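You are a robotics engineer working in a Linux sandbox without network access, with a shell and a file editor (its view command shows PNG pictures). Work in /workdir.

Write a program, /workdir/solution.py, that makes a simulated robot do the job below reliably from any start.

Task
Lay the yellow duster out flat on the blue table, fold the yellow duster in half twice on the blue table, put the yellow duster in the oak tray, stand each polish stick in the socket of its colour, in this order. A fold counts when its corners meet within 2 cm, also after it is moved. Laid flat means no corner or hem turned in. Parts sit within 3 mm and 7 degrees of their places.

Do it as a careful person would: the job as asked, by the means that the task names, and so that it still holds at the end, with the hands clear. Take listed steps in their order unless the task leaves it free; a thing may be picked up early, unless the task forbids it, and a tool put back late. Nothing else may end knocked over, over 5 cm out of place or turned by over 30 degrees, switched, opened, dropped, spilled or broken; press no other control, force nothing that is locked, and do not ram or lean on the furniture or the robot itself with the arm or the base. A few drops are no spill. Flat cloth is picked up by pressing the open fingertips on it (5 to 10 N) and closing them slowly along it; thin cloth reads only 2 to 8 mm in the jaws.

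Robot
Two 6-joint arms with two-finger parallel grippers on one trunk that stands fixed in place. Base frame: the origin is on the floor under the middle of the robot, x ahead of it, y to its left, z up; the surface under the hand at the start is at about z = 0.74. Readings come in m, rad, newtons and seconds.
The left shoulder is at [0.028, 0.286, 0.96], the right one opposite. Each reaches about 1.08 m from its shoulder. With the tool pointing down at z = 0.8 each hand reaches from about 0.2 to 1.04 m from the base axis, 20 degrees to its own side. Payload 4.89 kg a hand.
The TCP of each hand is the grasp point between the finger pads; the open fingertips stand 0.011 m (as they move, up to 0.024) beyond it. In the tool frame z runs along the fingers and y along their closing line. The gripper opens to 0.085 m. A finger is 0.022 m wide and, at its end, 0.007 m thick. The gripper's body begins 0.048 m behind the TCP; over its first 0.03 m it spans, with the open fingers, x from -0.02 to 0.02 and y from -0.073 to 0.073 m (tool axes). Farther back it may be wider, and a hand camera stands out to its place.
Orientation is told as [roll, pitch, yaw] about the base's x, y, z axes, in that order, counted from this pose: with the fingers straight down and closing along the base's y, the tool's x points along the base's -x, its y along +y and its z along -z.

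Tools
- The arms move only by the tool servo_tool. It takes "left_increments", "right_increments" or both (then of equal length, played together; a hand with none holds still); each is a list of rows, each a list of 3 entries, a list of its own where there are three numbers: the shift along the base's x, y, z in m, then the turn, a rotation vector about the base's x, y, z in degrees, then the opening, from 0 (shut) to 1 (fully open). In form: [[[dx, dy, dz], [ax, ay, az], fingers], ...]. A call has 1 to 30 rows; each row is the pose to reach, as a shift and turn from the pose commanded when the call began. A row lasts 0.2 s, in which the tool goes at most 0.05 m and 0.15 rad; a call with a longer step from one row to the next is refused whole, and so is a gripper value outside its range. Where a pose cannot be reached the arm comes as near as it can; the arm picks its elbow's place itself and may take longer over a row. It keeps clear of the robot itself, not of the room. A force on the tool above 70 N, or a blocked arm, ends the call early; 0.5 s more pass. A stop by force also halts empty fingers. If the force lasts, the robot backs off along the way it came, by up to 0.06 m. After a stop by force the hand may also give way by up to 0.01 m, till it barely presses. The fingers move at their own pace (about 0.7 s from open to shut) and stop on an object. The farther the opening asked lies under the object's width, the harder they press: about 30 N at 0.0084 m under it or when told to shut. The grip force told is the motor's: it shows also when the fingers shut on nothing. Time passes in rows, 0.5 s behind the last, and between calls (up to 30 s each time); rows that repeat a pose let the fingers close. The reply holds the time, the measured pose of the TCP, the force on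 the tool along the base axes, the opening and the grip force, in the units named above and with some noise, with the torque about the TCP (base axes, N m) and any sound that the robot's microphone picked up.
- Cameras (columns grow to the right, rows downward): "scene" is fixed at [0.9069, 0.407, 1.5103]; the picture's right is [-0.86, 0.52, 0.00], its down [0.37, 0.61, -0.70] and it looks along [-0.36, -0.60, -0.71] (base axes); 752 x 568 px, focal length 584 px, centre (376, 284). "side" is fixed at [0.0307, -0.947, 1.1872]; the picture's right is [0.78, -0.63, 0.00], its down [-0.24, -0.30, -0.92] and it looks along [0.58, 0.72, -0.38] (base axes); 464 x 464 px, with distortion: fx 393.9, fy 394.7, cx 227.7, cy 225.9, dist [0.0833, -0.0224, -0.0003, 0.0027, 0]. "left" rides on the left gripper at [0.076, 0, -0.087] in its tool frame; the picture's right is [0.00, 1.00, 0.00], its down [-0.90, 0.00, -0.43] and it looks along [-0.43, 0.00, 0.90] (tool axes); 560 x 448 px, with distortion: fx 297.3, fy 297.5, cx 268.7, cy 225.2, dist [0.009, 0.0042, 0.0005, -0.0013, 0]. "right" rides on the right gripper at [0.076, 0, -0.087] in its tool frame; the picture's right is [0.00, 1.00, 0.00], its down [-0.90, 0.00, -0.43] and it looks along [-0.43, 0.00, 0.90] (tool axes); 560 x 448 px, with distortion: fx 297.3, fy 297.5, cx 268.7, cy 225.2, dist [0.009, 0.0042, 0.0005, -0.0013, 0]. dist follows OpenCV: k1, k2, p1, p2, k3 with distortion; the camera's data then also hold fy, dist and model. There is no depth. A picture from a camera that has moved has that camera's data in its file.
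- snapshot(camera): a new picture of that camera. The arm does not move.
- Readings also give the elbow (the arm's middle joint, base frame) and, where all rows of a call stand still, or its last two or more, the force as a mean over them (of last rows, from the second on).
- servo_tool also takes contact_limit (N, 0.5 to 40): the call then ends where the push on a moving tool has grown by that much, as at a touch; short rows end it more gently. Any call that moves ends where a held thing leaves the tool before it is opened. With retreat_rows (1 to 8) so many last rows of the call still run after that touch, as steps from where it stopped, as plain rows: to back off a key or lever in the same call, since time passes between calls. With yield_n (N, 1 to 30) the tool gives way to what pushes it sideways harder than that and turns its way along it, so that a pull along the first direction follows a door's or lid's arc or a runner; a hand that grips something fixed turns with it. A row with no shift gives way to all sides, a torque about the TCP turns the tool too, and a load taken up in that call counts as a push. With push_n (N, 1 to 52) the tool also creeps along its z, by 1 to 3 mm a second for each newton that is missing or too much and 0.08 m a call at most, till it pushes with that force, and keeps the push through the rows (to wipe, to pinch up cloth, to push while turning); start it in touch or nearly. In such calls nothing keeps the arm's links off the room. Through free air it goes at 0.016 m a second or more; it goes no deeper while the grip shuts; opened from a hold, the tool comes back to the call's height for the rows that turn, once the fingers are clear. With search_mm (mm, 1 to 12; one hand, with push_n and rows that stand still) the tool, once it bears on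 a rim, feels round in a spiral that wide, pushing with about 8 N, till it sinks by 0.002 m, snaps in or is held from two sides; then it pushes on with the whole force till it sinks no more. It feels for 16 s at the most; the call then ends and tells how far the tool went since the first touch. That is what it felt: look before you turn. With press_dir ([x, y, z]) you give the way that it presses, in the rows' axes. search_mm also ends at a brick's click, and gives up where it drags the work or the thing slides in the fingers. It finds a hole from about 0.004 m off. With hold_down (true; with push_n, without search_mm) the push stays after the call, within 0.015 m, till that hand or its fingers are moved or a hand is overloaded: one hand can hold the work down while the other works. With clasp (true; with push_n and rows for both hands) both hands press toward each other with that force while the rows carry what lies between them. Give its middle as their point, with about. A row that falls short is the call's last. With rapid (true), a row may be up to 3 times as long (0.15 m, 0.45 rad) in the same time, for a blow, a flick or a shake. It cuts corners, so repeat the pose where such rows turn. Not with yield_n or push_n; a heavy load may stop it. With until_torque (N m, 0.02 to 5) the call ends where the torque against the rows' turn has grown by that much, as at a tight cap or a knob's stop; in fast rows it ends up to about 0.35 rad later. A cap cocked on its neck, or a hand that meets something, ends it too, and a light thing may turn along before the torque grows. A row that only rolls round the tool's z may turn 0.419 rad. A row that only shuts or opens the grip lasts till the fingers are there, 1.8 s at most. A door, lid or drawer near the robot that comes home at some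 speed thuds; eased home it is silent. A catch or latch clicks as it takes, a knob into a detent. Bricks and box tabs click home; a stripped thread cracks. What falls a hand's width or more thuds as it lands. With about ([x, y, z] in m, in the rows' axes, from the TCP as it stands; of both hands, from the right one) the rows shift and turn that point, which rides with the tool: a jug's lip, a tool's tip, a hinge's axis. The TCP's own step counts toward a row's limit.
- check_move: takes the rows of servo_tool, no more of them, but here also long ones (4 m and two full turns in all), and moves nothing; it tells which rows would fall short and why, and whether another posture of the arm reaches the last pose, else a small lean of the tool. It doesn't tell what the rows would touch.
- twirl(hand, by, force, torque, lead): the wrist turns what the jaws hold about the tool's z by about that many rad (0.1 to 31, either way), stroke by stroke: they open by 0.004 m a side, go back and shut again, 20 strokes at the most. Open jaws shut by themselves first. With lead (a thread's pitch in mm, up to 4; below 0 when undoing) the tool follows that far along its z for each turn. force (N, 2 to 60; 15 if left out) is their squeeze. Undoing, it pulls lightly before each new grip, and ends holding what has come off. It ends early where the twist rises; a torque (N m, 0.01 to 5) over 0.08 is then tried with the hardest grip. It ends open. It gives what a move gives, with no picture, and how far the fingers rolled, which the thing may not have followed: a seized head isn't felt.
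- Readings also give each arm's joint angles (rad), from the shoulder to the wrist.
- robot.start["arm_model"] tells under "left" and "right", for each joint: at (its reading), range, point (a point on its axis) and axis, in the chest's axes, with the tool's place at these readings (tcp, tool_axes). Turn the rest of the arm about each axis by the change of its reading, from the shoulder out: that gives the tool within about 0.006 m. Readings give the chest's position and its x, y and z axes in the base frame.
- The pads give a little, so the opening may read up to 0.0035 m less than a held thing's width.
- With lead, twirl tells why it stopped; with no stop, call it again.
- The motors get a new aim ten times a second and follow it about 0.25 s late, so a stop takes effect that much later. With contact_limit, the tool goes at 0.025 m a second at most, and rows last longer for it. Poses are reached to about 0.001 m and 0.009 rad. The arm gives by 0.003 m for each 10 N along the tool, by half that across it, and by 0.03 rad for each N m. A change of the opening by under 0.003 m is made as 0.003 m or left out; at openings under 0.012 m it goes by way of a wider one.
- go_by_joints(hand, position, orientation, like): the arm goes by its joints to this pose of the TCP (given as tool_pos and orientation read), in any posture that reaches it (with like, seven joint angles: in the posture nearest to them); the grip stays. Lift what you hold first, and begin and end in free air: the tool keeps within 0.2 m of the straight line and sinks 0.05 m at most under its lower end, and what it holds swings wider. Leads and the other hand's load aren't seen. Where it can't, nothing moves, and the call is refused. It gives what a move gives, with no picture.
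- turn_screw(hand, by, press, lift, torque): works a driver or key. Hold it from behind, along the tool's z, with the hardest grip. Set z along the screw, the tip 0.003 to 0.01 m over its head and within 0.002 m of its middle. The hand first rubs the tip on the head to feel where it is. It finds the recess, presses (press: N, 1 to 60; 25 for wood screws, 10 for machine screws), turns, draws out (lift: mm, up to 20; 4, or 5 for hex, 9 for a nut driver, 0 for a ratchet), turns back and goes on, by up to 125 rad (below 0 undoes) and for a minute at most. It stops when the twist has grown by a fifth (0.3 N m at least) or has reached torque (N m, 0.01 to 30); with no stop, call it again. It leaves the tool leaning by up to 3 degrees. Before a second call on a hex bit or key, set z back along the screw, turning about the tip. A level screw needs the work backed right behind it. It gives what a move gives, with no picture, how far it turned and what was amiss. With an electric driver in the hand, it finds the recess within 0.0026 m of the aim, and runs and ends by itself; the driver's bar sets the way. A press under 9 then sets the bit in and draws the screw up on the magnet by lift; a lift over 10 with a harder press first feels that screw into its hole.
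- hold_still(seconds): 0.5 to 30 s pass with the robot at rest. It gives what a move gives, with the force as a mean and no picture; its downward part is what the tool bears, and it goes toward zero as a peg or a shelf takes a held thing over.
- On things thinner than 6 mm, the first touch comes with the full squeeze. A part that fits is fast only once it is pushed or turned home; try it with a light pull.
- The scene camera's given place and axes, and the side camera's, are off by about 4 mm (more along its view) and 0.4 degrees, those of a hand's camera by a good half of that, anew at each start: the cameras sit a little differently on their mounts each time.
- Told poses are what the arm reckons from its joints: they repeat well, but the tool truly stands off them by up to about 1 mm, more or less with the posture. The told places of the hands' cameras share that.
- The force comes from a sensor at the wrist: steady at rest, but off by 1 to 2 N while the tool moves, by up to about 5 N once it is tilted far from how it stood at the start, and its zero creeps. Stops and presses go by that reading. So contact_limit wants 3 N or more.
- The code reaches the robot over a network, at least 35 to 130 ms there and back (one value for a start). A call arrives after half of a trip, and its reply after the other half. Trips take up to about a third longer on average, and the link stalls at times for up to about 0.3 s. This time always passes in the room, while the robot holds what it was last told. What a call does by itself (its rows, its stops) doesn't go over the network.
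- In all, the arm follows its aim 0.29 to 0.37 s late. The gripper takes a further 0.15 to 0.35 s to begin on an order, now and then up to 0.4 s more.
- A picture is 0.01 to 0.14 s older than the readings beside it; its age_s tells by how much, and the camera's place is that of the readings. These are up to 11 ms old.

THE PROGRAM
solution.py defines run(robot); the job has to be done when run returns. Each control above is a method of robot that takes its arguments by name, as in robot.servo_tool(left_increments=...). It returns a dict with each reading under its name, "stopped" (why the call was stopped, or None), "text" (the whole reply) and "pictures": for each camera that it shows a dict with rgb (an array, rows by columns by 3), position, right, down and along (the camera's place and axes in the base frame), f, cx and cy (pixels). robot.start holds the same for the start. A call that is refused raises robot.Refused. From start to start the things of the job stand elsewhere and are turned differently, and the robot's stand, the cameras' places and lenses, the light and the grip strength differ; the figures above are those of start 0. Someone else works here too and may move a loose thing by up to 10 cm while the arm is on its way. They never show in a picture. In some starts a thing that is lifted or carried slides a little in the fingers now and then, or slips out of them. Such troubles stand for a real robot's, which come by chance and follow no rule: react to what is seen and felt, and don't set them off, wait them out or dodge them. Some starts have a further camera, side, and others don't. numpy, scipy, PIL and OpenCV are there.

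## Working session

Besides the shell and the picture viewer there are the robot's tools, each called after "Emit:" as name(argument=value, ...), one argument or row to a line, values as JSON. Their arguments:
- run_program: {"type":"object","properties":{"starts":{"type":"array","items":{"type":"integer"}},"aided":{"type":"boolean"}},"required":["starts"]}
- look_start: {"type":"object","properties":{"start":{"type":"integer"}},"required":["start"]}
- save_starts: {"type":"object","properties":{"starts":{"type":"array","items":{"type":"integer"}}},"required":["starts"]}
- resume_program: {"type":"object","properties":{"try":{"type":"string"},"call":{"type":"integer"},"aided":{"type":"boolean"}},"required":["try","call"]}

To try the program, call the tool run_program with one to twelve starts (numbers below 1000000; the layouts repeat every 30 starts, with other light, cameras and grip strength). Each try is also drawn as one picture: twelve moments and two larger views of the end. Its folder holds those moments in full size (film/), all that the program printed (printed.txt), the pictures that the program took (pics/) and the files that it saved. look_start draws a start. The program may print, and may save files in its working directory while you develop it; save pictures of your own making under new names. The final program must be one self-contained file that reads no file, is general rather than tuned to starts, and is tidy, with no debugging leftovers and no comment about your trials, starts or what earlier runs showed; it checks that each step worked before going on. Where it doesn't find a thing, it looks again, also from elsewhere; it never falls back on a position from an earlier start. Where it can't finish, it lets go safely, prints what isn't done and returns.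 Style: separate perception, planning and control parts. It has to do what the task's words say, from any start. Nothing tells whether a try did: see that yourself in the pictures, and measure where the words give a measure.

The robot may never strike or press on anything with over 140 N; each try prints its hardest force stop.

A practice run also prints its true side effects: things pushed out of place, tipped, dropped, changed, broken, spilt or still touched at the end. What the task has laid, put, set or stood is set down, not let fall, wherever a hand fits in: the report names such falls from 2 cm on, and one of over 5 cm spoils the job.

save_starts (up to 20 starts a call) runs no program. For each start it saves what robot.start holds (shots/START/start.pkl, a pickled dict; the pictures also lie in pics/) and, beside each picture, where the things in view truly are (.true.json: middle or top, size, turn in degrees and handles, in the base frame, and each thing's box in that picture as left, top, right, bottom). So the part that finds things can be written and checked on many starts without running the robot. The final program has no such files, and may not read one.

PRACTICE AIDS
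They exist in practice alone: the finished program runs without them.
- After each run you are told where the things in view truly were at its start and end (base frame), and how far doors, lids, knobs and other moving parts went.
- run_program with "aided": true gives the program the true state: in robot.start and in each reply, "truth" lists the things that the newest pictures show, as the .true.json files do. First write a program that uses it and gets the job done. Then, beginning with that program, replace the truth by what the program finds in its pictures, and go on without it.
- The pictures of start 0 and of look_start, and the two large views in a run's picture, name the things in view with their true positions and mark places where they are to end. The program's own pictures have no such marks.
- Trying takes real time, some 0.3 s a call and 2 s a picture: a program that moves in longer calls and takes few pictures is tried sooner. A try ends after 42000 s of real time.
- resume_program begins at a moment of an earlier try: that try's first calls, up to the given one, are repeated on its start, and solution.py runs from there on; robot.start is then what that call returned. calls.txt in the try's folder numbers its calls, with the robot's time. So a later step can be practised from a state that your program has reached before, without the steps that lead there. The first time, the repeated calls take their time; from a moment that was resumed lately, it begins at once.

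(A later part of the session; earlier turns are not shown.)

```bash
cd /workdir && sed -n 331,640p src/c_plan.py
```

```text
    The fingers close across the hem and the same face stays up: turning it over would leave the hem folded in.
    """
    closing = across(unit(left.place - right.place))
    holds = {"left": hold_at_tip(outline, left, closing, right.place),
             "right": hold_at_tip(outline, right, closing, left.place)}
    if None in holds.values() or abs(facing := facing_of(holds["left"].place, holds["right"].place)) > 1.75:
        return None
    poses = press_poses(holds, PINCH_OPENING, cameras_out(facing))
    if poses is None:
        return None
    shut = {hand: pose.moved(holds[hand].still * PINCH_OPENING / 2).open(0) for hand, pose in poses.items()}
    ways = swing_ways(shut, lane.at(0.05), HANG_HEIGHT)
    return Lift(holds, poses) if can_follow({hand: [poses[hand], shut[hand], *ways[hand]] for hand in HANDS}) else None


def one_hand_lifts(outline, missed, loose_side):
    """The ways of lifting the duster by one tip, the most promising first, and at last by its middle.

    loose_side points to the duster's own corners if it is folded.
    """
    tips = sorted(outline.tips, key=lambda tip: 2 * is_near(tip.place, missed, 0.05) - tip.merit - 6 * tip.place @ loose_side)
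    holds = [hold_at_tip(outline, tip, side) for tip in tips for side in tip.sides]
    for hold in filter(None, holds + [Hold(outline.place, closing, np.zeros(2)) for closing in (LEFTWARD, AHEAD)]):
        hand = nearer_hand(hold.place)
        if poses := press_poses({hand: hold}, PINCH_OPENING, {hand: 0}):
            yield Lift({hand: hold}, poses)


def side_toward(along, wanted):
    """Of the four sides of a square with this axis, the one that faces most nearly the wanted way."""
    return max((turned(along, k * np.pi / 2) for k in range(4)), key=wanted.dot)


def laying_track(start, direction, profile):
    """Places and heights along which hanging cloth is lowered and drawn out; profile lists (run, height)."""
    return [(start + direction * run, height) for run, height in profile]


def track_over_edge(lane):
    """Down in front of the table, then low across it: its edge strips out corners and hems that are turned in."""
    return laying_track(lane.at(0), AHEAD, [(-OVERHANG, HANG_HEIGHT), (-OVERHANG, 0.05), (0, 0.03),
                                            (lane.reach, 0.03), (lane.reach, 0.005)])


def track_aslant(lane, hand):
    """Down at 45 degrees and across the lane, so that the duster's two ends lie one to each hand."""
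    start, end = lane.at(0.06, -0.14 * SIDE[hand]), lane.at(lane.reach - 0.03, 0.18 * SIDE[hand])
    return laying_track(start, end - start, [(0, HANG_HEIGHT), (0.8, 0.05), (1, 0.03), (1, 0.005)])


def drag_ways(spots, centre, shift, angle):
    """Ways for hands that press on spots of the duster, shift it and turn it about a centre; None if they cannot."""
    middle = np.mean(list(spots.values()), 0)
    facing = facing_of(**spots) if len(spots) == 2 else 0
    ways = {hand: [carry_pose(hand, centre + shift * share + turned(middle - centre, angle * share),
                              turned(spot - middle, angle * share), 0, facing + angle * share).open(DRAG_OPENING)
                   for share in np.linspace(0, 1, 2 + int(abs(angle) / 0.3))] for hand, spot in spots.items()}
    return ways if can_work(ways, PRESSING_LEAN) else None


def plan_slide(outline, shift):
    """Ways that press on the duster as near its two leading corners as they can, so that it is drawn; or None."""
    direction = unit(shift)
    inner = outline.points + unit(outline.place - outline.points) * 0.05
    right, left = sorted((inner[np.argmax(inner @ (direction + side * across(direction)))] for side in (1, -1)),
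                         key=LEFTWARD.dot)
    middle = (left + right) / 2
    for back in np.arange(0, 0.13, 0.03):
        spots = {"left": left - back * direction, "right": right - back * direction}
        if all(outline.depth(spot) > 0.01 for spot in spots.values()) and (ways := drag_ways(spots, middle, shift, 0)):
            return ways
    spot = inner[np.argmin(norm(inner - middle))]
    return drag_ways({nearer_hand(spot): spot}, spot, shift, 0)


def plan_turn(outline, angle, goal, has_room):
    """Ways for two pressing hands that bring the duster to a goal and turn it by as much of an angle as they can."""
    options = []
    for facing in np.linspace(-1.2, 1.2, 13):
        line = outline.place + np.outer(np.arange(0.16, -0.16, -0.005), across(toward(facing)))
        line = [spot for spot in line[outline.depth(line) > 0.027] if has_room(spot)]
        if line and (span := norm(line[0] - line[-1])) > 0.13:
            for part in {np.clip(angle, -limit - facing, limit - facing) for limit in (1.2, 0.7, 0.2)}:
                if part * np.sign(angle) >= min(abs(angle), 0.7):
                    options.append((max(abs(angle - part), 0.5) - 3 * span, {"left": line[0], "right": line[-1]}, part))
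    ways = (drag_ways(spots, outline.place, goal - outline.place, part)
            for _, spots, part in sorted(options, key=lambda option: option[0]))
    return next(filter(None, ways), None)


def smoothing_strokes(outline):
    """A hand and its way for each corner: out along the diagonal, just over the cloth, which lays a curl down."""
    strokes = []
    for corner in outline.frame():
        hand, outward = nearer_hand(corner), unit(corner - outline.place)
        yaw = wrap(heading(outward) + np.pi / 2, np.pi)
        way = [reaching(hand, Pose(above(corner + outward * run, 0.005), yaw, NO_LEAN, 0.014)) for run in (-0.055, 0.012)]
        strokes.append((hand, [pose.moved(rise=0.018 * np.sin(norm(pose.lean))) for pose in way]))
    return sorted(strokes, key=lambda stroke: stroke[0])


FOLD_HEIGHT = 0.155
EDGE_PROFILE = [(0.05, 0.2), (-0.075, 0.2), (-0.075, 0.04), (0, 0.02), (0.17, 0.011)]
TRAY_PROFILE = [(-0.21, 0.27), (-0.14, 0.23), (-0.14, FOLD_HEIGHT), (-0.1, 0.14), (-0.04, 0.12), (0.0, 0.085),
                (0.04, 0.046), (0.065, 0.027)]
FIRST_TRAIL, SECOND_TRAIL = 0.5, 0.25               # layers that bend together slide on each other; trailing bends them less
RIDGE_HEIGHT, CLAMP_HEIGHT = 0.03, 0.009
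SCOOP_TRAIL, SCOOP_OPENING, SCOOP_DEPTH = 0.8, 0.03, 0.014


def next_crease(outline, wanted):
    """The middle of the next crease and its direction: across a strip, and as nearly the wanted one as may be."""
    frame = outline.frame()
    middles = (frame + np.roll(frame, -1, 0)) / 2
    lines = middles - np.roll(middles, 2, 0)
    return frame.mean(0), unit(max((line for line in lines if norm(line) < 1.3 * norm(lines).min()), key=wanted.dot))


def first_fold_holds(outline):
    middle, line = next_crease(outline, LEFTWARD)
    return {hand: Hold(outline.edge_point(middle, line * SIDE[hand]) - line * SIDE[hand] * 0.016, across(line), np.zeros(2))
            for hand in HANDS}


class Clamp(namedtuple("Clamp", "roll yaw")):
    """A hold on a crease, leaning along it to the left by roll and turned by yaw.

    The roll stays the same while the crease is carried, or the pads would twist the layers.
    """

    def pose(self, place, height, facing, trail=0.0):
        ahead = toward(facing)
        axes = turn(flat(across(ahead)), trail) @ turn(flat(-ahead), self.roll) @ turn(UP, facing + self.yaw) @ TOOL_DOWN
        return pose_with_axes(above(place, height), axes, 0, facing + self.yaw)

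    def swing(self, start, facing, end, height):
        """The way that lifts a crease at one place and turns it to face ahead over another."""
        return [self.pose(start + (end - start) * share, height, facing * (1 - share)) for share in (0, 1 / 3, 2 / 3, 1)]

    def scoop_pose(self, place, facing, opening):
        """The pose, leaning out over a crease, in which the lower fingertip is at a place and just off the table."""
        pose = self.pose(place, 0.001 + FINGER_THICKNESS * np.sin(SCOOP_TRAIL), facing, SCOOP_TRAIL)
        upward = pose.axes[:, 1] * np.sign(pose.axes[2, 1])
        point = pose.point + tip_retreat(opening) * pose.axes[:, 2] + upward * max(opening, 0.01) / 2
        return pose._replace(point=point, opening=opening).moved(rise=FINGER_WIDTH / 2 * abs(pose.axes[2, 0]))


SecondFold = namedtuple("SecondFold", "hand pinch clamps way place")


def plan_second_fold(outline, lane, tray):
    """Holds along the second crease, the way that lays the strip over the table's edge, and where it will lie; or None.

    The first hold is at the first crease, where a pinch takes both layers. The edge presses the halves together.
    """
    middle, line = next_crease(outline, AHEAD)
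    facing, spots = heading(-across(line)), np.linspace(outline.edge_point(middle, line) - line * 0.021, middle, 3)
    hands = sorted(HANDS, key=lambda hand: hand != nearer_hand(middle))
    for shift, roll, hand, side in product((0.11, 0.05, 0.0), (0, 0.15, -0.15, 0.3, -0.3), hands, (1, -1)):
        clamp = Clamp(roll, side * np.pi / 2)
        track = laying_track(lane.at(0, shift * np.sign(tray.place[1] - lane.middle)), AHEAD, EDGE_PROFILE)
        pinch = clamp.pose(spots[0], 0, facing).open(DEEP_OPENING)
        clamps = [clamp.pose(spot, CLAMP_HEIGHT, facing).open(CREASE_OPENING) for spot in spots[1:]]
        way = [*clamp.swing(spots[-1], facing, *track[0]),
               *(clamp.pose(place, height, 0, SECOND_TRAIL * (height < FOLD_HEIGHT)) for place, height in track[1:]),
               clamp.pose(*track[-1], 0)]
        if can_follow({hand: [pinch, *clamps, *way]}):
            return SecondFold(hand, pinch, clamps, way, track[-1][0] - AHEAD * CLOTH_SIDE / 5)
    return None


class Scoop(namedtuple("Scoop", "hand clamp approach closing lifted inward trail")):
    """How a hand gets one finger under the raised second crease, shuts the other square onto it and lifts it.

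    A fingertip that moved along the top layer would drag it off the others.
    """

    def way_into(self, tray):
        """The way on which the hanging duster is drawn into the tray over a rim."""
        direction = side_toward(tray.along, self.inward)
        return [self.clamp.pose(place, height, heading(direction), self.trail * (height < FOLD_HEIGHT))
                for place, height in laying_track(tray.place, direction, TRAY_PROFILE)]


def plan_scoop(outline, tray):
    """The scoop with the least roll that an arm can do, its camera clear of the table; or None."""
    outward = side_toward(outline.along, AHEAD)
    place, facing = outline.edge_point(outline.place, outward) - outward * SCOOP_DEPTH, heading(outward)
    rolls, sideways = sorted(np.arange(-0.7, 0.71, 0.1), key=abs), unit(LEFTWARD * (tray.place - place))
    for trail, roll, hand, inward, side in product((SCOOP_TRAIL, 0.3), rolls, HANDS[::-1], (sideways, AHEAD), (1, -1)):
        clamp = Clamp(roll, side * np.pi / 2)
        closing = [clamp.scoop_pose(place, facing, opening) for opening in (SCOOP_OPENING, 0.025, 0.02, 0.015, 0)]
        scoop = Scoop(hand, clamp, closing[0].moved(outward * 0.028), closing,
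                      clamp.pose(place - outward * 0.06, 0.2, facing), inward, trail)
        if roll * side > -0.25 and can_follow({hand: [scoop.approach, scoop.lifted, *scoop.way_into(tray)]}):
            return scoop
    return None


def crease_corner_hold(outline):
    """The hold across the second crease at the duster's centre, where its layers cannot slide on each other."""
    outward = side_toward(outline.along, AHEAD)
    corner = outline.edge_point(outline.place + outward * 0.04, across(outward)) - across(outward) * 0.018
    return Hold(outline.edge_point(corner, outward) - outward * 0.004, outward, -outward)


# The sticks

GRIP_HEIGHT, STICK_OPENING = 0.033, 0.046


def stick_pose(place, yaw, tilt, height=GRIP_HEIGHT, opening=STICK_OPENING):
    """The pose whose pads meet an upright stick; tilt leans the hand about its closing line."""
    pose = Pose(np.zeros(3), yaw, across(toward(yaw)) * tilt, opening)
    return pose._replace(point=above(place, height + 0.011) + 0.011 * pose.axes[:, 2])


def room_for_fingers(pose, things):
    """The least gap between the open fingers and the points of other things."""
    if not len(things):
        return 1.0
    reach = pose.closing * (pose.opening / 2 + 0.008)
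    return gap_to_segment(things, pose.point[:2] - reach, pose.point[:2] + reach).min() - 0.013


def plan_stick_grasp(hand, place, things, yaw_wanted, most_tilt=0.7):
    """The yaw and tilt with which a hand takes an upright stick with room for its fingers, and their cost; or None."""
    options = []
    for yaw in np.radians(np.arange(-120, 121, 15)):
        tilt = next((t for t in -np.arange(0, most_tilt + 1e-6, 0.05)
                     if reach_to_spare(hand, stick_pose(place, yaw, t).moved(rise=0.08)) > 0), None)
        if tilt is not None:
            cramped = max(0, 0.015 - room_for_fingers(stick_pose(place, yaw, tilt), things))
            options.append((100 * cramped + abs(tilt) + 0.05 * abs(yaw - yaw_wanted), yaw, tilt))
    return min(options, default=None)


def plan_set_down(hand, places, yaw, tilt, things):
    """The first of the places where a stick held at this tilt can be stood, with the pose for it; or None."""
    for place in places:
        for swing in np.radians((0, 20, -20, 45, -45, 70, -70, 90, -90)):
            pose = stick_pose(place, yaw + swing, tilt)
            body = [place + toward(pose.yaw) * np.sin(tilt) * back for back in (0, 0.2)]
            roomy = not len(things) or abs(tilt) < 0.5 or gap_to_segment(things, *body).min() > 0.06
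            if roomy and min(reach_to_spare(hand, pose), reach_to_spare(hand, pose.moved(rise=0.08))) > 0:
                return place, pose
    return None


def free_places(table, things, keep_out):
    """Places on the table where a stick can stand and be taken again."""
    low, high = table.min(0) + 0.045, table.max(0) - (0.1, 0.045)
    places = map(np.array, product(*(np.arange(a, b, 0.02) for a, b in zip(low, high))))
    return [place for place in places
            if clear_of(place, keep_out, 0) and (not len(things) or norm(things - place).min() > 0.06)]


def reaches_upright(hand, place):
    return reach_to_spare(hand, stick_pose(place, 0, 0).moved(rise=0.09)) > 0


def passes(start, end, things):
    return len(things) > 0 and gap_to_segment(things, start, end).min() < 0.05


def carrying_height(start, end, things, sticks):
    """How far a stick is raised on its way: no more than it takes to clear what is near."""
    return 0.09 if passes(start, end, sticks) else 0.046 if passes(start, end, things) else 0.006


def socket_look_pose(hand, socket, yaw):
    """The pose, with a held stick clear of the others, in which the hand camera is right over a socket."""
    return reaching(hand, stick_pose(socket + toward(yaw) * CAMERA_PLACE[0], yaw, 0).moved(rise=0.085))


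def way_to_socket(pose, socket, yaw, things):
    """Just off the table toward the socket for as far as nothing is near, and then up."""
    start = pose.point[:2]
    shares = [share for share in np.linspace(0, 1, 30)
              if not passes(start, start + (socket - start) * share, things)]
    last = pose.moved((socket - start) * max(shares, default=0))._replace(yaw=yaw if shares else pose.yaw)
    return [pose.moved(rise=0.006), last.moved(rise=0.006), last.moved(rise=0.085)]


def plan_righting(stick, things):
    """Hand, grasp pose and tilt after a quarter turn for a lying stick, the roomiest first.

    The hand leans by 30 degrees toward the end that will be on top, and by 60 degrees the other way once it stands.
    """
    options = []
    for hand, end, whole_turns in product(HANDS, (1, -1), (0, 1, -1)):
        top = stick.axis * end
        yaw = heading(-top) + 2 * np.pi * whole_turns
        pose = stick_pose(stick.place + top * 0.012, yaw, -np.pi / 6, height=0.006)
        if min(reach_to_spare(hand, pose), reach_to_spare(hand, pose.moved(rise=0.1))) > 0:
            options.append((min(room_for_fingers(pose, things), 0.02) - 0.002 * abs(yaw), hand, pose))
    return [(hand, pose, np.pi / 3) for _, hand, pose in sorted(options, key=lambda option: -option[0])]
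```

```bash
cd /workdir && cat src/d_control.py src/z_dev.py
```

```text
# ---------------------------------------------------------------------------------------------
# Control
# ---------------------------------------------------------------------------------------------

ROW_TIME, ROW_SHIFT, ROW_TURN, ROWS_PER_CALL = 0.2, 0.044, 0.135, 30
TRAVEL_HEIGHT = 0.11


def closing_steps(opening):
    """Openings row by row; the last 14 mm are one step, since the jaws take small ones there by way of a wider one."""
    return list(np.arange(opening - 0.006, 0.0135, -0.006)) + [0, 0]


class Arms:
    """Moves both arms through poses and reads their sensors and cameras."""

    def __init__(self, robot):
        self.robot, self.state = robot, robot.start
        self.opening = {hand: min(self.width(hand), FULL_OPENING) for hand in HANDS}
        self.camera_offset = {hand: np.zeros(2) for hand in HANDS}

    def width(self, hand):
        return self.state[hand + "_grip_width"]

    def squeeze(self, hand):
        return self.state[hand + "_finger_force"]

    def pose(self, hand):
        axes = Rotation.from_euler("xyz", self.state[hand + "_orientation"]).as_matrix() @ TOOL_DOWN
        pose = pose_with_axes(self.state[hand + "_tool_pos"] + SHUT_TIPS * axes[:, 2], axes, self.opening[hand], 0)
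        return pose_with_axes(pose.point, axes, pose.opening, shoulder_pan(hand, pose))

    def view(self, camera):
        picture = self.robot.snapshot(camera=camera)["pictures"][camera]
        return View(picture, self.camera_offset.get(camera, (0, 0)), camera in HANDS)

    def increments(self, rows):
        """The rows of poses as the robot takes them."""
        arguments = {}
        for hand, poses in rows.items():
            now = self.pose(hand)
            arguments[hand + "_increments"] = [
                [(pose.tcp - now.tcp).tolist(),
                 Rotation.from_matrix(pose.axes @ now.axes.T).as_rotvec(degrees=True).tolist(),
                 float(np.clip(pose.opening / FULL_OPENING, 0, 1))] for pose in poses]
        return arguments

    def play(self, rows, **options):
        """Runs one call with a pose for each row; returns why it was stopped, or None."""
        self.state = self.robot.servo_tool(**self.increments(rows), **options)
        self.opening.update({hand: poses[-1].opening for hand, poses in rows.items()})
        if self.state["stopped"] and "as was asked" not in self.state["stopped"]: log("STOP", self.state["stopped"].split(";")[0][11:90])  #dbg
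        return self.state["stopped"]

    def next_rows(self, ways, speed):
        """One call's rows from the present poses along the ways, and how many waypoints they pass."""
        rows, passed, turned = {hand: [] for hand in ways}, 0, 0.0
        last = {hand: self.pose(hand) for hand in ways}
        for goals in zip(*ways.values()):
            goals = dict(zip(ways, goals))
            shift = max(norm(goals[hand].point - last[hand].point) for hand in ways)
            angle = max(np.hypot(goals[hand].yaw - last[hand].yaw, norm(goals[hand].lean - last[hand].lean))
                        for hand in ways)
            count = int(max(shift / min(ROW_SHIFT, speed * ROW_TIME), angle / ROW_TURN)) + 1
            for k in range(1, count + 1):
                turned += angle / count
                if turned > 2.9 or len(next(iter(rows.values()))) == ROWS_PER_CALL:
                    return rows, passed
                for hand in ways:
                    rows[hand].append(last[hand].blend(goals[hand], k / count))
            last, passed = goals, passed + 1
        return rows, passed

    def move(self, ways, speed=0.22, **options):
        """Takes each hand through its waypoints, all in step; returns why it ended early, or None."""
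        while next(iter(ways.values())):
            rows, passed = self.next_rows(ways, speed)
            if stopped := self.play(rows, **options):
                return stopped
            ends = {hand: poses[-1] for hand, poses in rows.items()}
            if not self.stands_at(ends):
                log("SHORT", [(h, self.pose(h).point, rows[h][-1].point) for h in ways])  #dbg
                self.play(self.next_rows({hand: [pose] for hand, pose in ends.items()}, speed / 2)[0], **options)
                if not self.stands_at(ends):
                    return "fell short"
            ways = {hand: way[passed:] for hand, way in ways.items()}
        return None

    def stands_at(self, poses):
        return all(norm(self.pose(hand).point - pose.point) < 0.015 for hand, pose in poses.items())

    def rise(self, hands):
        """Lifts low hands straight up."""
        poses = {hand: self.pose(hand) for hand in hands}
        ways = {hand: [reaching(hand, pose.at(pose.point, TRAVEL_HEIGHT))] for hand, pose in poses.items()
                if pose.height < TRAVEL_HEIGHT - 0.02}
        if ways:
            self.move(ways)

    def travel(self, goals):
        """Brings empty hands to their goals over everything on the table; a hand without a goal goes to rest."""
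        idle = {hand: rest_pose(hand) for hand in HANDS
                if hand not in goals and norm(self.pose(hand).point - rest_pose(hand).point) > 0.05}
        self.rise(HANDS)
        if idle and goals and norm(self.pose("left").point - self.pose("right").point) < 0.4:
            self.move({hand: [self.pose(hand).blend(pose, 0.6)] for hand, pose in idle.items()})
        over = {hand: reaching(hand, pose.at(pose.point, max(pose.height, TRAVEL_HEIGHT)))
                for hand, pose in goals.items()}
        ways = {**{hand: [over[hand], goals[hand]] for hand in goals}, **{hand: [pose] * 2 for hand, pose in idle.items()}}
        return self.move(ways) if ways else None

    def set_jaws(self, hands, opening):
        return self.play({hand: [self.pose(hand).open(opening)] for hand in hands})

    def touch_down(self, poses):
        """Sets open fingertips down on the cloth; False if they cannot get there."""
        if self.travel({hand: pose.moved(rise=0.035) for hand, pose in poses.items()}):
            return False
        low = {hand: [pose.moved(rise=0.003 + 0.011 * np.sin(norm(pose.lean)) - tip_retreat(pose.opening))]
               for hand, pose in poses.items()}
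        self.move(low, contact_limit=6)
        return all(self.pose(hand).height < 0.025 for hand in poses)

    def pinch(self, holds, push, firmly=True):
        """Presses the fingertips on the cloth and shuts them slowly along it; returns the hands that got some.

        Jaws that stall ease off and shut again, unless the hold need not be firm: that may let layers escape.
        """
        for _ in range(3):
            wide = min(self.opening[hand] or self.width(hand) for hand in holds)
            openings = [wide] * 8 + closing_steps(wide)
            if not self.play({hand: [self.pose(hand).moved(hold.still * (wide - w) / 2).open(w) for w in openings]
                              for hand, hold in holds.items()}, push_n=push):
                break
        log("pinch", [(h, round(self.width(h) * 1e3, 1), self.squeeze(h)) for h in holds])  #dbg
        for hand in holds:
            for _ in range(4 * firmly):
                if self.squeeze(hand) < 15 and self.holds_cloth(hand):
                    self.play({hand: [self.pose(hand).open(w) for w in (self.width(hand) + 0.0035, 0, 0)]}, push_n=push)
                    log("again", hand, round(self.width(hand) * 1e3, 1), self.squeeze(hand))  #dbg
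        return [hand for hand in holds if self.holds_cloth(hand) and self.squeeze(hand) > (9 if firmly else 2)]

    def clamp(self, hand):
        """Shuts the fingers slowly on cloth that stands between them; False unless they get all four layers."""
        for _ in range(3):
            if not self.play({hand: [self.pose(hand).open(w) for w in closing_steps(self.width(hand))]}):
                break
        log("clamp", round(self.width(hand) * 1e3, 1), self.squeeze(hand))  #dbg
        return self.holds_four_layers(hand)

    def step_along(self, hand, pose):
        """Lets go of a standing ridge, passes over it and shuts on it again at a pose."""
        held = self.pose(hand)
        self.move({hand: [held.at(held.point, CLAMP_HEIGHT - 0.003)]})
        self.set_jaws([hand], 0.016)
        self.move({hand: [held.at(held.point, RIDGE_HEIGHT).open(0.016), pose.at(pose.point, RIDGE_HEIGHT), pose]}, 0.06)
        return self.clamp(hand)

    def scoop(self, hand, approach, closing):
        """Slides the lower finger along the table and shuts the upper one onto it; the jaws lag a row behind the arm."""
        if (self.travel({hand: approach.moved(rise=0.02)}) or self.move({hand: [approach]}, contact_limit=8)
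                and self.pose(hand).point[2] > approach.point[2] + 0.003):
            return False
        self.move({hand: closing[:1]}, 0.03)
        log("under", self.state[hand + "_ft_force"])  #dbg
        if self.play({hand: [pose.open(later.opening) for pose, later in zip(closing, closing[1:])] + closing[-1:] * 2}):
            self.set_jaws([hand], 0)
        log("scoop", round(self.width(hand) * 1e3, 1), self.squeeze(hand))  #dbg
        return self.holds_four_layers(hand)

    def drag(self, ways):
        """Slides the cloth over the table under lightly pressing fingertips."""
        if self.touch_down({hand: way[0] for hand, way in ways.items()}):
            self.move({hand: [pose.at(pose.point, self.pose(hand).height) for pose in way[:1] * 4 + way]
                       for hand, way in ways.items()}, 0.075, push_n=3)
        self.rise(ways)

    def stroke(self, hand, way):
        """Goes down to the start of a low way and along it."""
        if not self.travel({hand: way[0].moved(rise=0.03)}) and not self.move({hand: way[:1]}, contact_limit=4):
            self.move({hand: way[1:]}, 0.05)

    def draw_taut(self, ways):
        """Moves the hands apart along their ways until the cloth between them pulls."""
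        for _ in range(3):
            stopped = self.move(ways, contact_limit=3.5)
            if not stopped or self.state["right_ft_force"][1] - self.state["left_ft_force"][1] > 2.5:
                return

    def holds_cloth(self, hand):
        return self.opening[hand] == 0 and self.width(hand) > 0.0009

    def holds_four_layers(self, hand):
        return self.opening[hand] == 0 and self.width(hand) > 0.0029

    def holds_stick(self, hand):
        return self.opening[hand] == 0 and abs(self.width(hand) - 2 * STICK_RADIUS) < 0.007

    def carry_cloth(self, ways, speed):
        """Follows the ways to their end even if a hand loses its hold, so that the cloth is laid and not dropped."""
        for _ in range(3):
            if not self.move(ways, speed):
                break
            hand, way = next(iter(ways.items()))
            here = self.pose(hand).point
            gaps = [gap_to_segment(here, a.point, b.point) for a, b in zip(way, way[1:])]
            passed = int(np.argmin(gaps)) + 1 if gaps and min(gaps) < 0.02 else 0
            ways = {hand: way[passed:] for hand, way in ways.items()}
        return all(self.holds_cloth(hand) for hand in ways)

    def let_go(self, hands, opening=0.03):
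        self.set_jaws(hands, opening)
        self.rise(hands)

    def slip_off(self, hands):
        """Opens leaning hands a little and draws them back along their fingers."""
        self.set_jaws(hands, 0.02)
        poses = {hand: self.pose(hand) for hand in hands}
        self.move({hand: [reaching(hand, pose._replace(point=pose.point - 0.035 * pose.axes[:, 2]))]
                   for hand, pose in poses.items()}, 0.06)

    def withdraw(self):
        """Sets down whatever is still held and takes both hands to rest."""
        if shut := [hand for hand in HANDS if self.opening[hand] == 0]:
            self.move({hand: [self.pose(hand).at(self.pose(hand).point, 0.005)] for hand in shut}, contact_limit=4)
            self.let_go(shut, STICK_OPENING)
        self.travel({})



# ===================== dev harness =====================
import os, sys, time, json, traceback
_LOG = open("log.txt", "a") if "runs" in os.getcwd() else sys.stdout
_S = {"t": 0, "truth": [], "n": 0, "t0": time.time()}
def _r(x):
    if isinstance(x, (np.ndarray, float, np.floating)): return np.round(x, 3).tolist()
    if isinstance(x, dict): return {k: _r(v) for k, v in x.items()}
    if isinstance(x, (list, tuple)): return [_r(v) for v in x]
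    return x
def log(*a): print("[%5.1f|%4d|%d]" % (_S["t"], time.time() - _S["t0"], _S.get("calls", 0)), *[_r(x) for x in a], file=_LOG, flush=True)
def truth_of(name):
    t = next((t for t in _S["truth"] or [] if t["name"] == name), None)
    return t and (t["centre"], t.get("tilt"))
def peek(arms, cam): arms.robot.snapshot(camera=cam)
def _cloth(): return next((t for t in _S["truth"] or [] if t["name"] == "yellow duster"), None)
def log_cloth(o):
    c = _cloth(); k = o.corners(); p = np.array([x.place for x in k])
    log("CLOTH pic%d cover %.2f rect %d x %d fill %.2f whole %d" % (_S["n"], o.cover, o.length * 1e3, o.width * 1e3, o.area / o.length / o.width, o.whole),
        "sides", np.int32(norm(p - np.roll(p, 1, 0)) * 1e3), "diag", np.int32(norm(p[:2] - p[2:]) * 1e3), "blunt", np.int32([x.bluntness * 1e3 for x in k]), "ang", np.int32([np.degrees(x.angle) for x in k]))
    if c:
        oc = np.array(c["own_corners"]); D = norm(oc[:, None] - oc[None])
        log("   true open %.2f top %d" % (c["lies_open"], (c["top_z"] - .74) * 1e3), "gaps", np.int32(D[np.triu_indices(4, 1)] * 1e3), "z", np.int32((oc[:, 2] - .74) * 1e3))
    _S["outline"] = o; _draw()
def _draw(lift=None):
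    o = _S["outline"]; v = View(_S["pic"]); g = Grid(o.place, 0.24, 0.001)
    px = np.float32(v.project(np.dstack([g.places, np.full(g.places.shape[:2], TABLE_Z + .003)])))
    im = cv2.remap(_S["pic"]["rgb"], px[..., 0], px[..., 1], cv2.INTER_LINEAR)[..., ::-1].copy()
    u = lambda p: tuple(int(x) for x in ((np.array(p[:2]) - g.start) / g.step)[::-1])
    for t in o.tips: cv2.putText(im, "%d" % (t.merit * 9.99), u(t.place - unit(t.sides[0] + t.sides[1]) * .012), 0, .5, (0, 0, 0), 1)
    if _cloth():
        for i, k in enumerate(_cloth()["own_corners"]): cv2.circle(im, u(k), 3 + int(abs(k[2] - .74) * 300), (0, 0, 255), 1 if k[2] > .745 else -1)
    for h in (lift.holds.values() if lift else []):
        for s in (1, -1): c = h.place + h.closing * s * .0265; cv2.line(im, u(c + across(h.closing) * .011), u(c - across(h.closing) * .011), (255, 0, 0), 4)
    cv2.imwrite("c%03d.jpg" % _S["n"], im)
def log_lift(lift): log("LIFT", {h: (p.point[:2], p.yaw, norm(p.lean)) for h, p in lift.poses.items()}); _draw(lift)
class _Robot:
    def __init__(s, robot):
        s._r = robot; s.Refused = robot.Refused; s.start = dict(robot.start)
        if "left_tool_pos" not in s.start: s.start.update(robot.hold_still(seconds=0.5))
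        if len(s.start.get("pictures") or {}) < 3: s.start["pictures"] = {"scene": robot.snapshot(camera="scene")["pictures"]["scene"]}
    def __getattr__(s, name):
        def call(**kw):
            r = getattr(s._r, name)(**kw); _S["t"] = r.get("t", _S["t"]); _S["calls"] = _S.get("calls", 0) + 1
            if name == "snapshot":
                _S["n"] += 1; _S["truth"] = r.get("truth"); _S["pic"] = p = r["pictures"][kw["camera"]]
                d = {k: (v.tolist() if isinstance(v, np.ndarray) else v) for k, v in p.items() if k != "rgb"}; d["truth"] = _S["truth"]
                f = "p%03d_%s" % (_S["n"], kw["camera"]); cv2.imwrite(f + ".png", p["rgb"][..., ::-1]); json.dump(d, open(f + ".json", "w"))
            return r
        return call
_run = run
def run(robot):
    sys.path.insert(0, "/workdir/dev"); ns = dict(globals())
    try:
        exec(open("/workdir/dev/entry.py").read(), ns); ns["entry"](_Robot(robot))
    except Exception: log(traceback.format_exc()[-900:])
    log("END")
```

```bash
cd /workdir && sed -n 1,330p src/e_job.py
```

```text
# ---------------------------------------------------------------------------------------------
# The job
# ---------------------------------------------------------------------------------------------

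ROUNDS, ATTEMPTS = 20, 4


class Scene:
    """Finds the things with the cameras and keeps where they were last seen."""

    def __init__(self, arms):
        self.arms, self.sticks = arms, {}
        first = {camera: View(picture, fingers=camera in HANDS) for camera, picture in arms.robot.start["pictures"].items()}
        self.table = find_table([view for camera, view in first.items() if camera != "side"])
        if self.table is None:
            self.table = box(np.array([0.7, 0.0]), AHEAD, 0.7, 1.4)
        views = [self.look(place, 0.5, yaw=0) for place in survey_places(self.table)]
        self.table = find_table(views + [view for camera, view in first.items() if camera in HANDS])
        if self.table is None:
            raise Trouble("the blue table was not found")
        self.stand = self.seek("stand", lambda view: find_stand(view, self.table), None, 0.3, views=views)
        self.tray = self.seek("tray", lambda view: find_tray(view, self.table), None, 0.42, views=views)
        self.note_sticks(views)
        for colour in COLOURS:
            if colour not in self.sticks:
                self.locate_stick(colour)
        self.cloth = self.seek("duster", self.cloth_in, None, 0.5, views=views)
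        log("table", self.table[[0, 2]], "tray", self.tray, "stand", self.stand.place)  #dbg

    def look(self, place, distance, hand=None, yaw=None):
        """A hand camera's view of a place on the table."""
        hand = hand or nearer_hand(place)
        if yaw is None:
            pose = best_look_pose(hand, place, distance, self.arms.pose(hand).yaw)
        else:
            pose = look_pose(hand, place, distance, yaw)[0]
        self.arms.travel({hand: pose})
        return self.arms.view(hand)

    def hints(self, find, last_place, views):
        """Places worth a close look: the last one, those in the given views, then those from a new search."""
        def new_views():
            yield from views
            yield self.arms.view("scene")
            for shift, distance in (((0, 0), 0.5), ((0.05, 0.14), 0.4), ((-0.05, -0.14), 0.4)):
                for place in survey_places(self.table):
                    yield self.look(place + shift, distance)

        if last_place is not None:
            yield last_place
        for view in new_views():
            if thing := find(view):
                yield thing.place

    def seek(self, name, find, last_place, distance, hand=None, views=()):
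        """A thing as seen from close by and in the middle of the picture."""
        for place in self.hints(find, last_place, views):
            for attempt in range(3):
                thing = find(self.look(place, distance + 0.05 * attempt, hand))
                if thing is None:
                    break
                if getattr(thing, "whole", True) and norm(thing.place - place) < 0.2 * distance or attempt == 2:
                    return thing
                place = thing.place
        raise Trouble(f"the {name} was not found")

    def calibrate(self, hand, find, poses):
        """Sees a thing from two poses, half a turn apart, which shows the camera's error and removes it."""
        views = []
        for pose in poses:
            self.arms.travel({hand: pose})
            views.append(self.arms.view(hand))
        things = [find(view) for view in views]
        if all(thing and getattr(thing, "whole", True) for thing in things):
            offset = camera_offset(views, [thing.place for thing in things])
            log("camera offset", hand, offset * 1000)  #dbg
            if norm(offset) < 0.009:
                self.arms.camera_offset[hand] += offset

    def cloth_in(self, view, height=0.003):
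        self.note_sticks([view])
        return find_cloth(view, self.table, self.tray, height)

    def note_sticks(self, views):
        for colour in COLOURS:
            seen = [(norm(view.slant(stick.place)) + 3 * (1 - stick.fit), stick) for view in views
                    if (stick := find_stick(view, colour, self.table, self.stand))]
            if seen:
                self.sticks[colour] = min(seen, key=lambda entry: entry[0])[1]

    def locate_stick(self, colour, hand=None):
        def find(view):
            self.note_sticks([view])
            return find_stick(view, colour, self.table, self.stand)

        last = self.sticks[colour].place if colour in self.sticks else None
        self.sticks[colour] = self.seek(colour + " stick", find, last, 0.25, hand)
        log("stick", colour, self.sticks[colour], truth_of(colour + " polish stick"))  #dbg
        return self.sticks[colour]

    def locate_socket(self, colour, hand):
        socket = self.seek(colour + " socket", lambda view: find_socket(view, colour, self.table),
                           self.stand.sockets[colour], 0.25, hand)
        log("socket", colour, (socket.place - self.stand.sockets[colour]) * 1000, socket.fit, socket.filled, truth_of(colour + " polish stick"))  #dbg
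        self.stand = self.stand.moved_to(colour, socket.place)
        return socket

    def locate_cloth(self, expected=None, distance=0.5, height=0.003, hand=None):
        last = self.cloth.place if expected is None else expected
        self.cloth = self.seek("duster", lambda view: self.cloth_in(view, height), last, distance, hand)
        log_cloth(self.cloth)  #dbg
        return self.cloth

    def locate_tray(self):
        self.tray = self.seek("tray", lambda view: find_tray(view, self.table), self.tray.place, 0.42)
        return self.tray

    def has_room(self, place):
        """Whether fingers can press on the table or the tray's floor here."""
        in_tray = depth_in(self.tray.border(), place) > 0.04
        return in_tray or depth_in(self.table, place) > 0.02 and clear_of(place, self.obstacles(), 0.04)

    def obstacles(self):
        return [self.tray.border(), self.stand.border()]

    def sticks_but(self, colour):
        return np.array([stick.place for other, stick in self.sticks.items() if other != colour])

    def things_but(self, colour):
        """Points along the borders of everything on the table except one stick."""
        borders = self.obstacles() + [place + STICK_RADIUS * RIM[::5] for place in self.sticks_but(colour)]
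        points = [np.linspace(a, b, int(norm(b - a) / 0.01) + 2)
                  for border in borders for a, b in zip(border, np.roll(border, -1, 0))]
        return np.vstack(points + [self.cloth.points[::4]])


class StickWork:
    """Moves the sticks aside and stands them in their sockets."""

    def __init__(self, arms, scene):
        self.arms, self.scene = arms, scene

    def grasp(self, hand, pose):
        """Shuts the fingers on a stick; False if there was none."""
        self.arms.travel({hand: pose.moved(rise=0.035)})
        if self.arms.move({hand: [pose]}, contact_limit=4):
            self.arms.rise([hand])
            return False
        self.arms.set_jaws([hand], 0)
        log("grasp", hand, self.arms.width(hand), self.arms.squeeze(hand))  #dbg
        if not self.arms.holds_stick(hand):
            self.arms.let_go([hand], STICK_OPENING)
        return self.arms.holds_stick(hand)

    def carry(self, hand, way):
        """False, with the hand open and raised, if the stick is lost on the way."""
        self.arms.move({hand: [pose.open(0) for pose in way]}, 0.15)
        if not self.arms.holds_stick(hand):
            self.arms.let_go([hand], STICK_OPENING)
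        return self.arms.holds_stick(hand)

    def set_down(self, hand, pose):
        self.arms.move({hand: [pose.open(0).moved(rise=-0.008)]}, contact_limit=4)
        log("set down", (self.arms.pose(hand).point - pose.point) * 1000)  #dbg
        self.arms.let_go([hand], STICK_OPENING)

    def set_upright(self, colour, stick, places):
        things = self.scene.things_but(colour)
        for hand, pose, tilt in plan_righting(stick, things):
            if goal := plan_set_down(hand, places, pose.yaw, tilt, things):
                place, standing = goal
                turned = stick_pose(stick.place, pose.yaw, tilt).moved(rise=0.07)
                way = [pose.moved(rise=0.09), turned, standing.moved(rise=0.07), standing.moved(rise=0.015)]
                if self.grasp(hand, pose) and self.carry(hand, way):
                    self.set_down(hand, standing)
                    self.scene.sticks[colour] = Stick(place, None, 1.0)
                return
        raise Trouble(f"the {colour} stick lies out of reach")

    def bring(self, colour, is_good, keep_out, cost, looking_hand=None):
        """Stands a stick on a place that is_good accepts, by way of the other hand if need be; returns it as last seen."""
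        for _ in range(8):
            stick = self.scene.locate_stick(colour, looking_hand if is_good(self.scene.sticks[colour].place) else None)
            if stick.axis is None and is_good(stick.place):
                return stick
            things, others = self.scene.things_but(colour), self.scene.sticks_but(colour)
            free = free_places(self.scene.table, things, [self.scene.stand.border(0.085), self.scene.tray.border()])
            good = sorted((p for p in free if is_good(p) and clear_of(p, keep_out, 0)),
                          key=lambda p: norm(p - stick.place) + cost(p) + 0.3 * passes(stick.place, p, others))
            between = sorted((p for p in free if all(reaches_upright(hand, p) for hand in HANDS)),
                             key=lambda p: norm(p - stick.place))
            if stick.axis is not None:
                self.set_upright(colour, stick, between + good)
            elif not (self.shift(colour, stick, good, things) or self.shift(colour, stick, between, things)):
                raise Trouble(f"the {colour} stick is out of reach")
        raise Trouble(f"the {colour} stick could not be moved")

    def shift(self, colour, stick, places, things):
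        """Carries an upright stick to the first of the places that a hand can bring it to; False if none can."""
        plans = []
        for hand in HANDS:
            if grasp := plan_stick_grasp(hand, stick.place, things, 0):
                effort, yaw, tilt = grasp
                if goal := plan_set_down(hand, places, yaw, tilt, things):
                    rank = next(k for k, place in enumerate(places) if place is goal[0])
                    plans.append((effort + rank / len(places), hand, stick_pose(stick.place, yaw, tilt), *goal))
        if not plans:
            return False
        _, hand, pose, place, standing = min(plans, key=lambda plan: plan[0])
        rise = carrying_height(stick.place, place, things, self.scene.sticks_but(colour))
        log("shift", colour, hand, pose, place, rise)  #dbg
        way = [pose.moved(rise=rise), standing.moved(rise=rise), standing.moved(rise=min(rise, 0.046))]
        if self.grasp(hand, pose) and self.carry(hand, way):
            self.set_down(hand, standing)
            self.scene.sticks[colour] = Stick(place, None, 1.0)
        return True

    def inserting_hand(self, colour):
        socket = self.scene.stand.sockets[colour]
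        return max(HANDS, key=lambda hand: reach_to_spare(hand, stick_pose(socket, 0, 0).moved(rise=0.09)))

    def clear_away(self, lane):
        """Moves every stick out of the lane and away from the duster."""
        def clearance(place):
            return min(-depth_in(lane.border(0.05), place), -depth_in(self.scene.cloth.points, place) - 0.09)

        moved = False
        for _ in range(2 * len(COLOURS)):
            in_the_way = [colour for colour, stick in self.scene.sticks.items() if clearance(stick.place) < 0]
            if not in_the_way:
                return moved
            colour = max(in_the_way, key=lambda c: self.scene.sticks[c].place[1])
            hand, moved = self.inserting_hand(colour), True
            self.bring(colour, lambda place: clearance(place) >= 0, [lane.border(0.075, beyond=0.06)],
                       lambda place: 0.3 * (not reaches_upright(hand, place)) + 5 * max(0, 0.025 - clearance(place)))
        raise Trouble("the sticks could not be moved out of the duster's way")

    def insert(self, colour):
        """Stands a stick in its socket, again and again until it is seen there."""
        scene = self.scene
        for _ in range(6):
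            hand = self.inserting_hand(colour)
            if scene.locate_socket(colour, hand).filled:
                return
            stick = self.bring(colour, lambda place: reaches_upright(hand, place), [],
                               lambda place: 5 * max(0, 0.03 - reach_to_spare(hand, stick_pose(place, 0, 0).moved(rise=0.09))),
                               hand)
            yaw = -SIDE[hand] * np.pi / 2 + wrap(heading(scene.stand.along) + SIDE[hand] * np.pi / 2, np.pi)
            things = scene.things_but(colour)
            grasp = plan_stick_grasp(hand, stick.place, things, yaw, most_tilt=0)
            if grasp and self.grasp(hand, pose := stick_pose(stick.place, grasp[1], 0)):
                way = way_to_socket(pose, scene.stand.sockets[colour], yaw, things)
                if self.carry(hand, way):
                    self.push_home(hand, colour, yaw)
        raise Trouble(f"the {colour} stick is not in its socket")

    def push_home(self, hand, colour, yaw):
        """Looks at the socket past the held stick, lowers the stick and feels for the hole if it meets the rim."""
        arms, scene = self.arms, self.scene
        for _ in range(3):
            if not self.carry(hand, [socket_look_pose(hand, scene.stand.sockets[colour], yaw)]):
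                return
            if seen := find_socket(arms.view(hand), colour, scene.table):
                log("seen", colour, (seen.place - scene.stand.sockets[colour]) * 1000, seen.fit)  #dbg
                scene.stand = scene.stand.moved_to(colour, seen.place)
            seated = stick_pose(scene.stand.sockets[colour], yaw, 0, opening=0).moved(rise=SOCKET_FLOOR)
            if not self.carry(hand, [seated.moved(rise=0.077), seated.moved(rise=0.03)]):
                return
            arms.move({hand: [seated.moved(rise=-0.006)]}, contact_limit=4)
            log("touch", (arms.pose(hand).point - seated.point) * 1000, arms.state[hand + "_ft_force"])  #dbg
            if arms.pose(hand).point[2] > seated.point[2] + 0.004:
                arms.play({hand: [arms.pose(hand)] * 10}, push_n=10, search_mm=5)
                log("search", (arms.pose(hand).point - seated.point) * 1000)  #dbg
            if arms.pose(hand).point[2] < seated.point[2] + 0.012:
                break
            self.carry(hand, [seated.moved(rise=0.077)])
        else:
            arms.move({hand: [seated.moved(rise=-0.006)]}, contact_limit=4)
        scene.stand = scene.stand.moved_to(colour, arms.pose(hand).point[:2])
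        scene.sticks[colour] = Stick(scene.stand.sockets[colour], None, 1.0)
        arms.let_go([hand], 0.038)

    def insert_all(self):
        scene = self.scene
        for hand, colour in {self.inserting_hand(colour): colour for colour in COLOURS}.items():
            place = scene.locate_socket(colour, hand).place
            scene.calibrate(hand, lambda view: find_socket(view, colour, scene.table),
                            [socket_look_pose(hand, place, yaw).open(FULL_OPENING) for yaw in half_turn(hand, place)])
        waiting = list(COLOURS)
        while waiting:
            colour = min(waiting, key=lambda name: norm(scene.sticks[name].place - scene.stand.place))
            self.insert(colour)
            waiting.remove(colour)


class ClothWork:
    """Lays the duster out, folds it and puts it away."""

    def __init__(self, arms, scene, sticks):
        self.arms, self.scene, self.sticks = arms, scene, sticks
        self.lane = plan_lane(scene.table, scene.tray, scene.stand)
        self.held, self.missed, self.loose_side = [], [], np.zeros(2)
        log(self.lane)  #dbg

    def take(self, holds, poses, push, firmly=True):
        """Pinches the cloth at all holds; if one hand gets none, all let go again."""
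        holding = self.arms.pinch(holds, push, firmly) if self.arms.touch_down(poses) else []
        if len(holding) < len(holds):
            self.missed += [hold.place for hand, hold in holds.items() if hand not in holding]
            self.arms.let_go(list(holds), PINCH_OPENING)
            return False
        self.missed, self.loose_side = [], np.zeros(2)
        return True

    def span(self):
        return norm(self.arms.pose("left").point - self.arms.pose("right").point)

    def swing(self, hands, place, height):
        return self.arms.carry_cloth(swing_ways({hand: self.arms.pose(hand) for hand in hands}, place, height), 0.15)

    def spread_out(self, hands, direction):
        """Opens the fingers low over the table while they smooth the pinched cloth out in a direction."""
        down = {hand: self.arms.pose(hand) for hand in hands}
        self.arms.play({hand: [pose.moved(direction * w / 2, np.sin(norm(pose.lean)) * w / 2).open(w)
                               for w in np.linspace(0.014, PINCH_OPENING, 6)] for hand, pose in down.items()})
        self.arms.rise(hands)
        self.held = [pose.point[:2] for pose in down.values()] if len(hands) == 2 else []

    def hang_by_one_hand(self, hand):
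```

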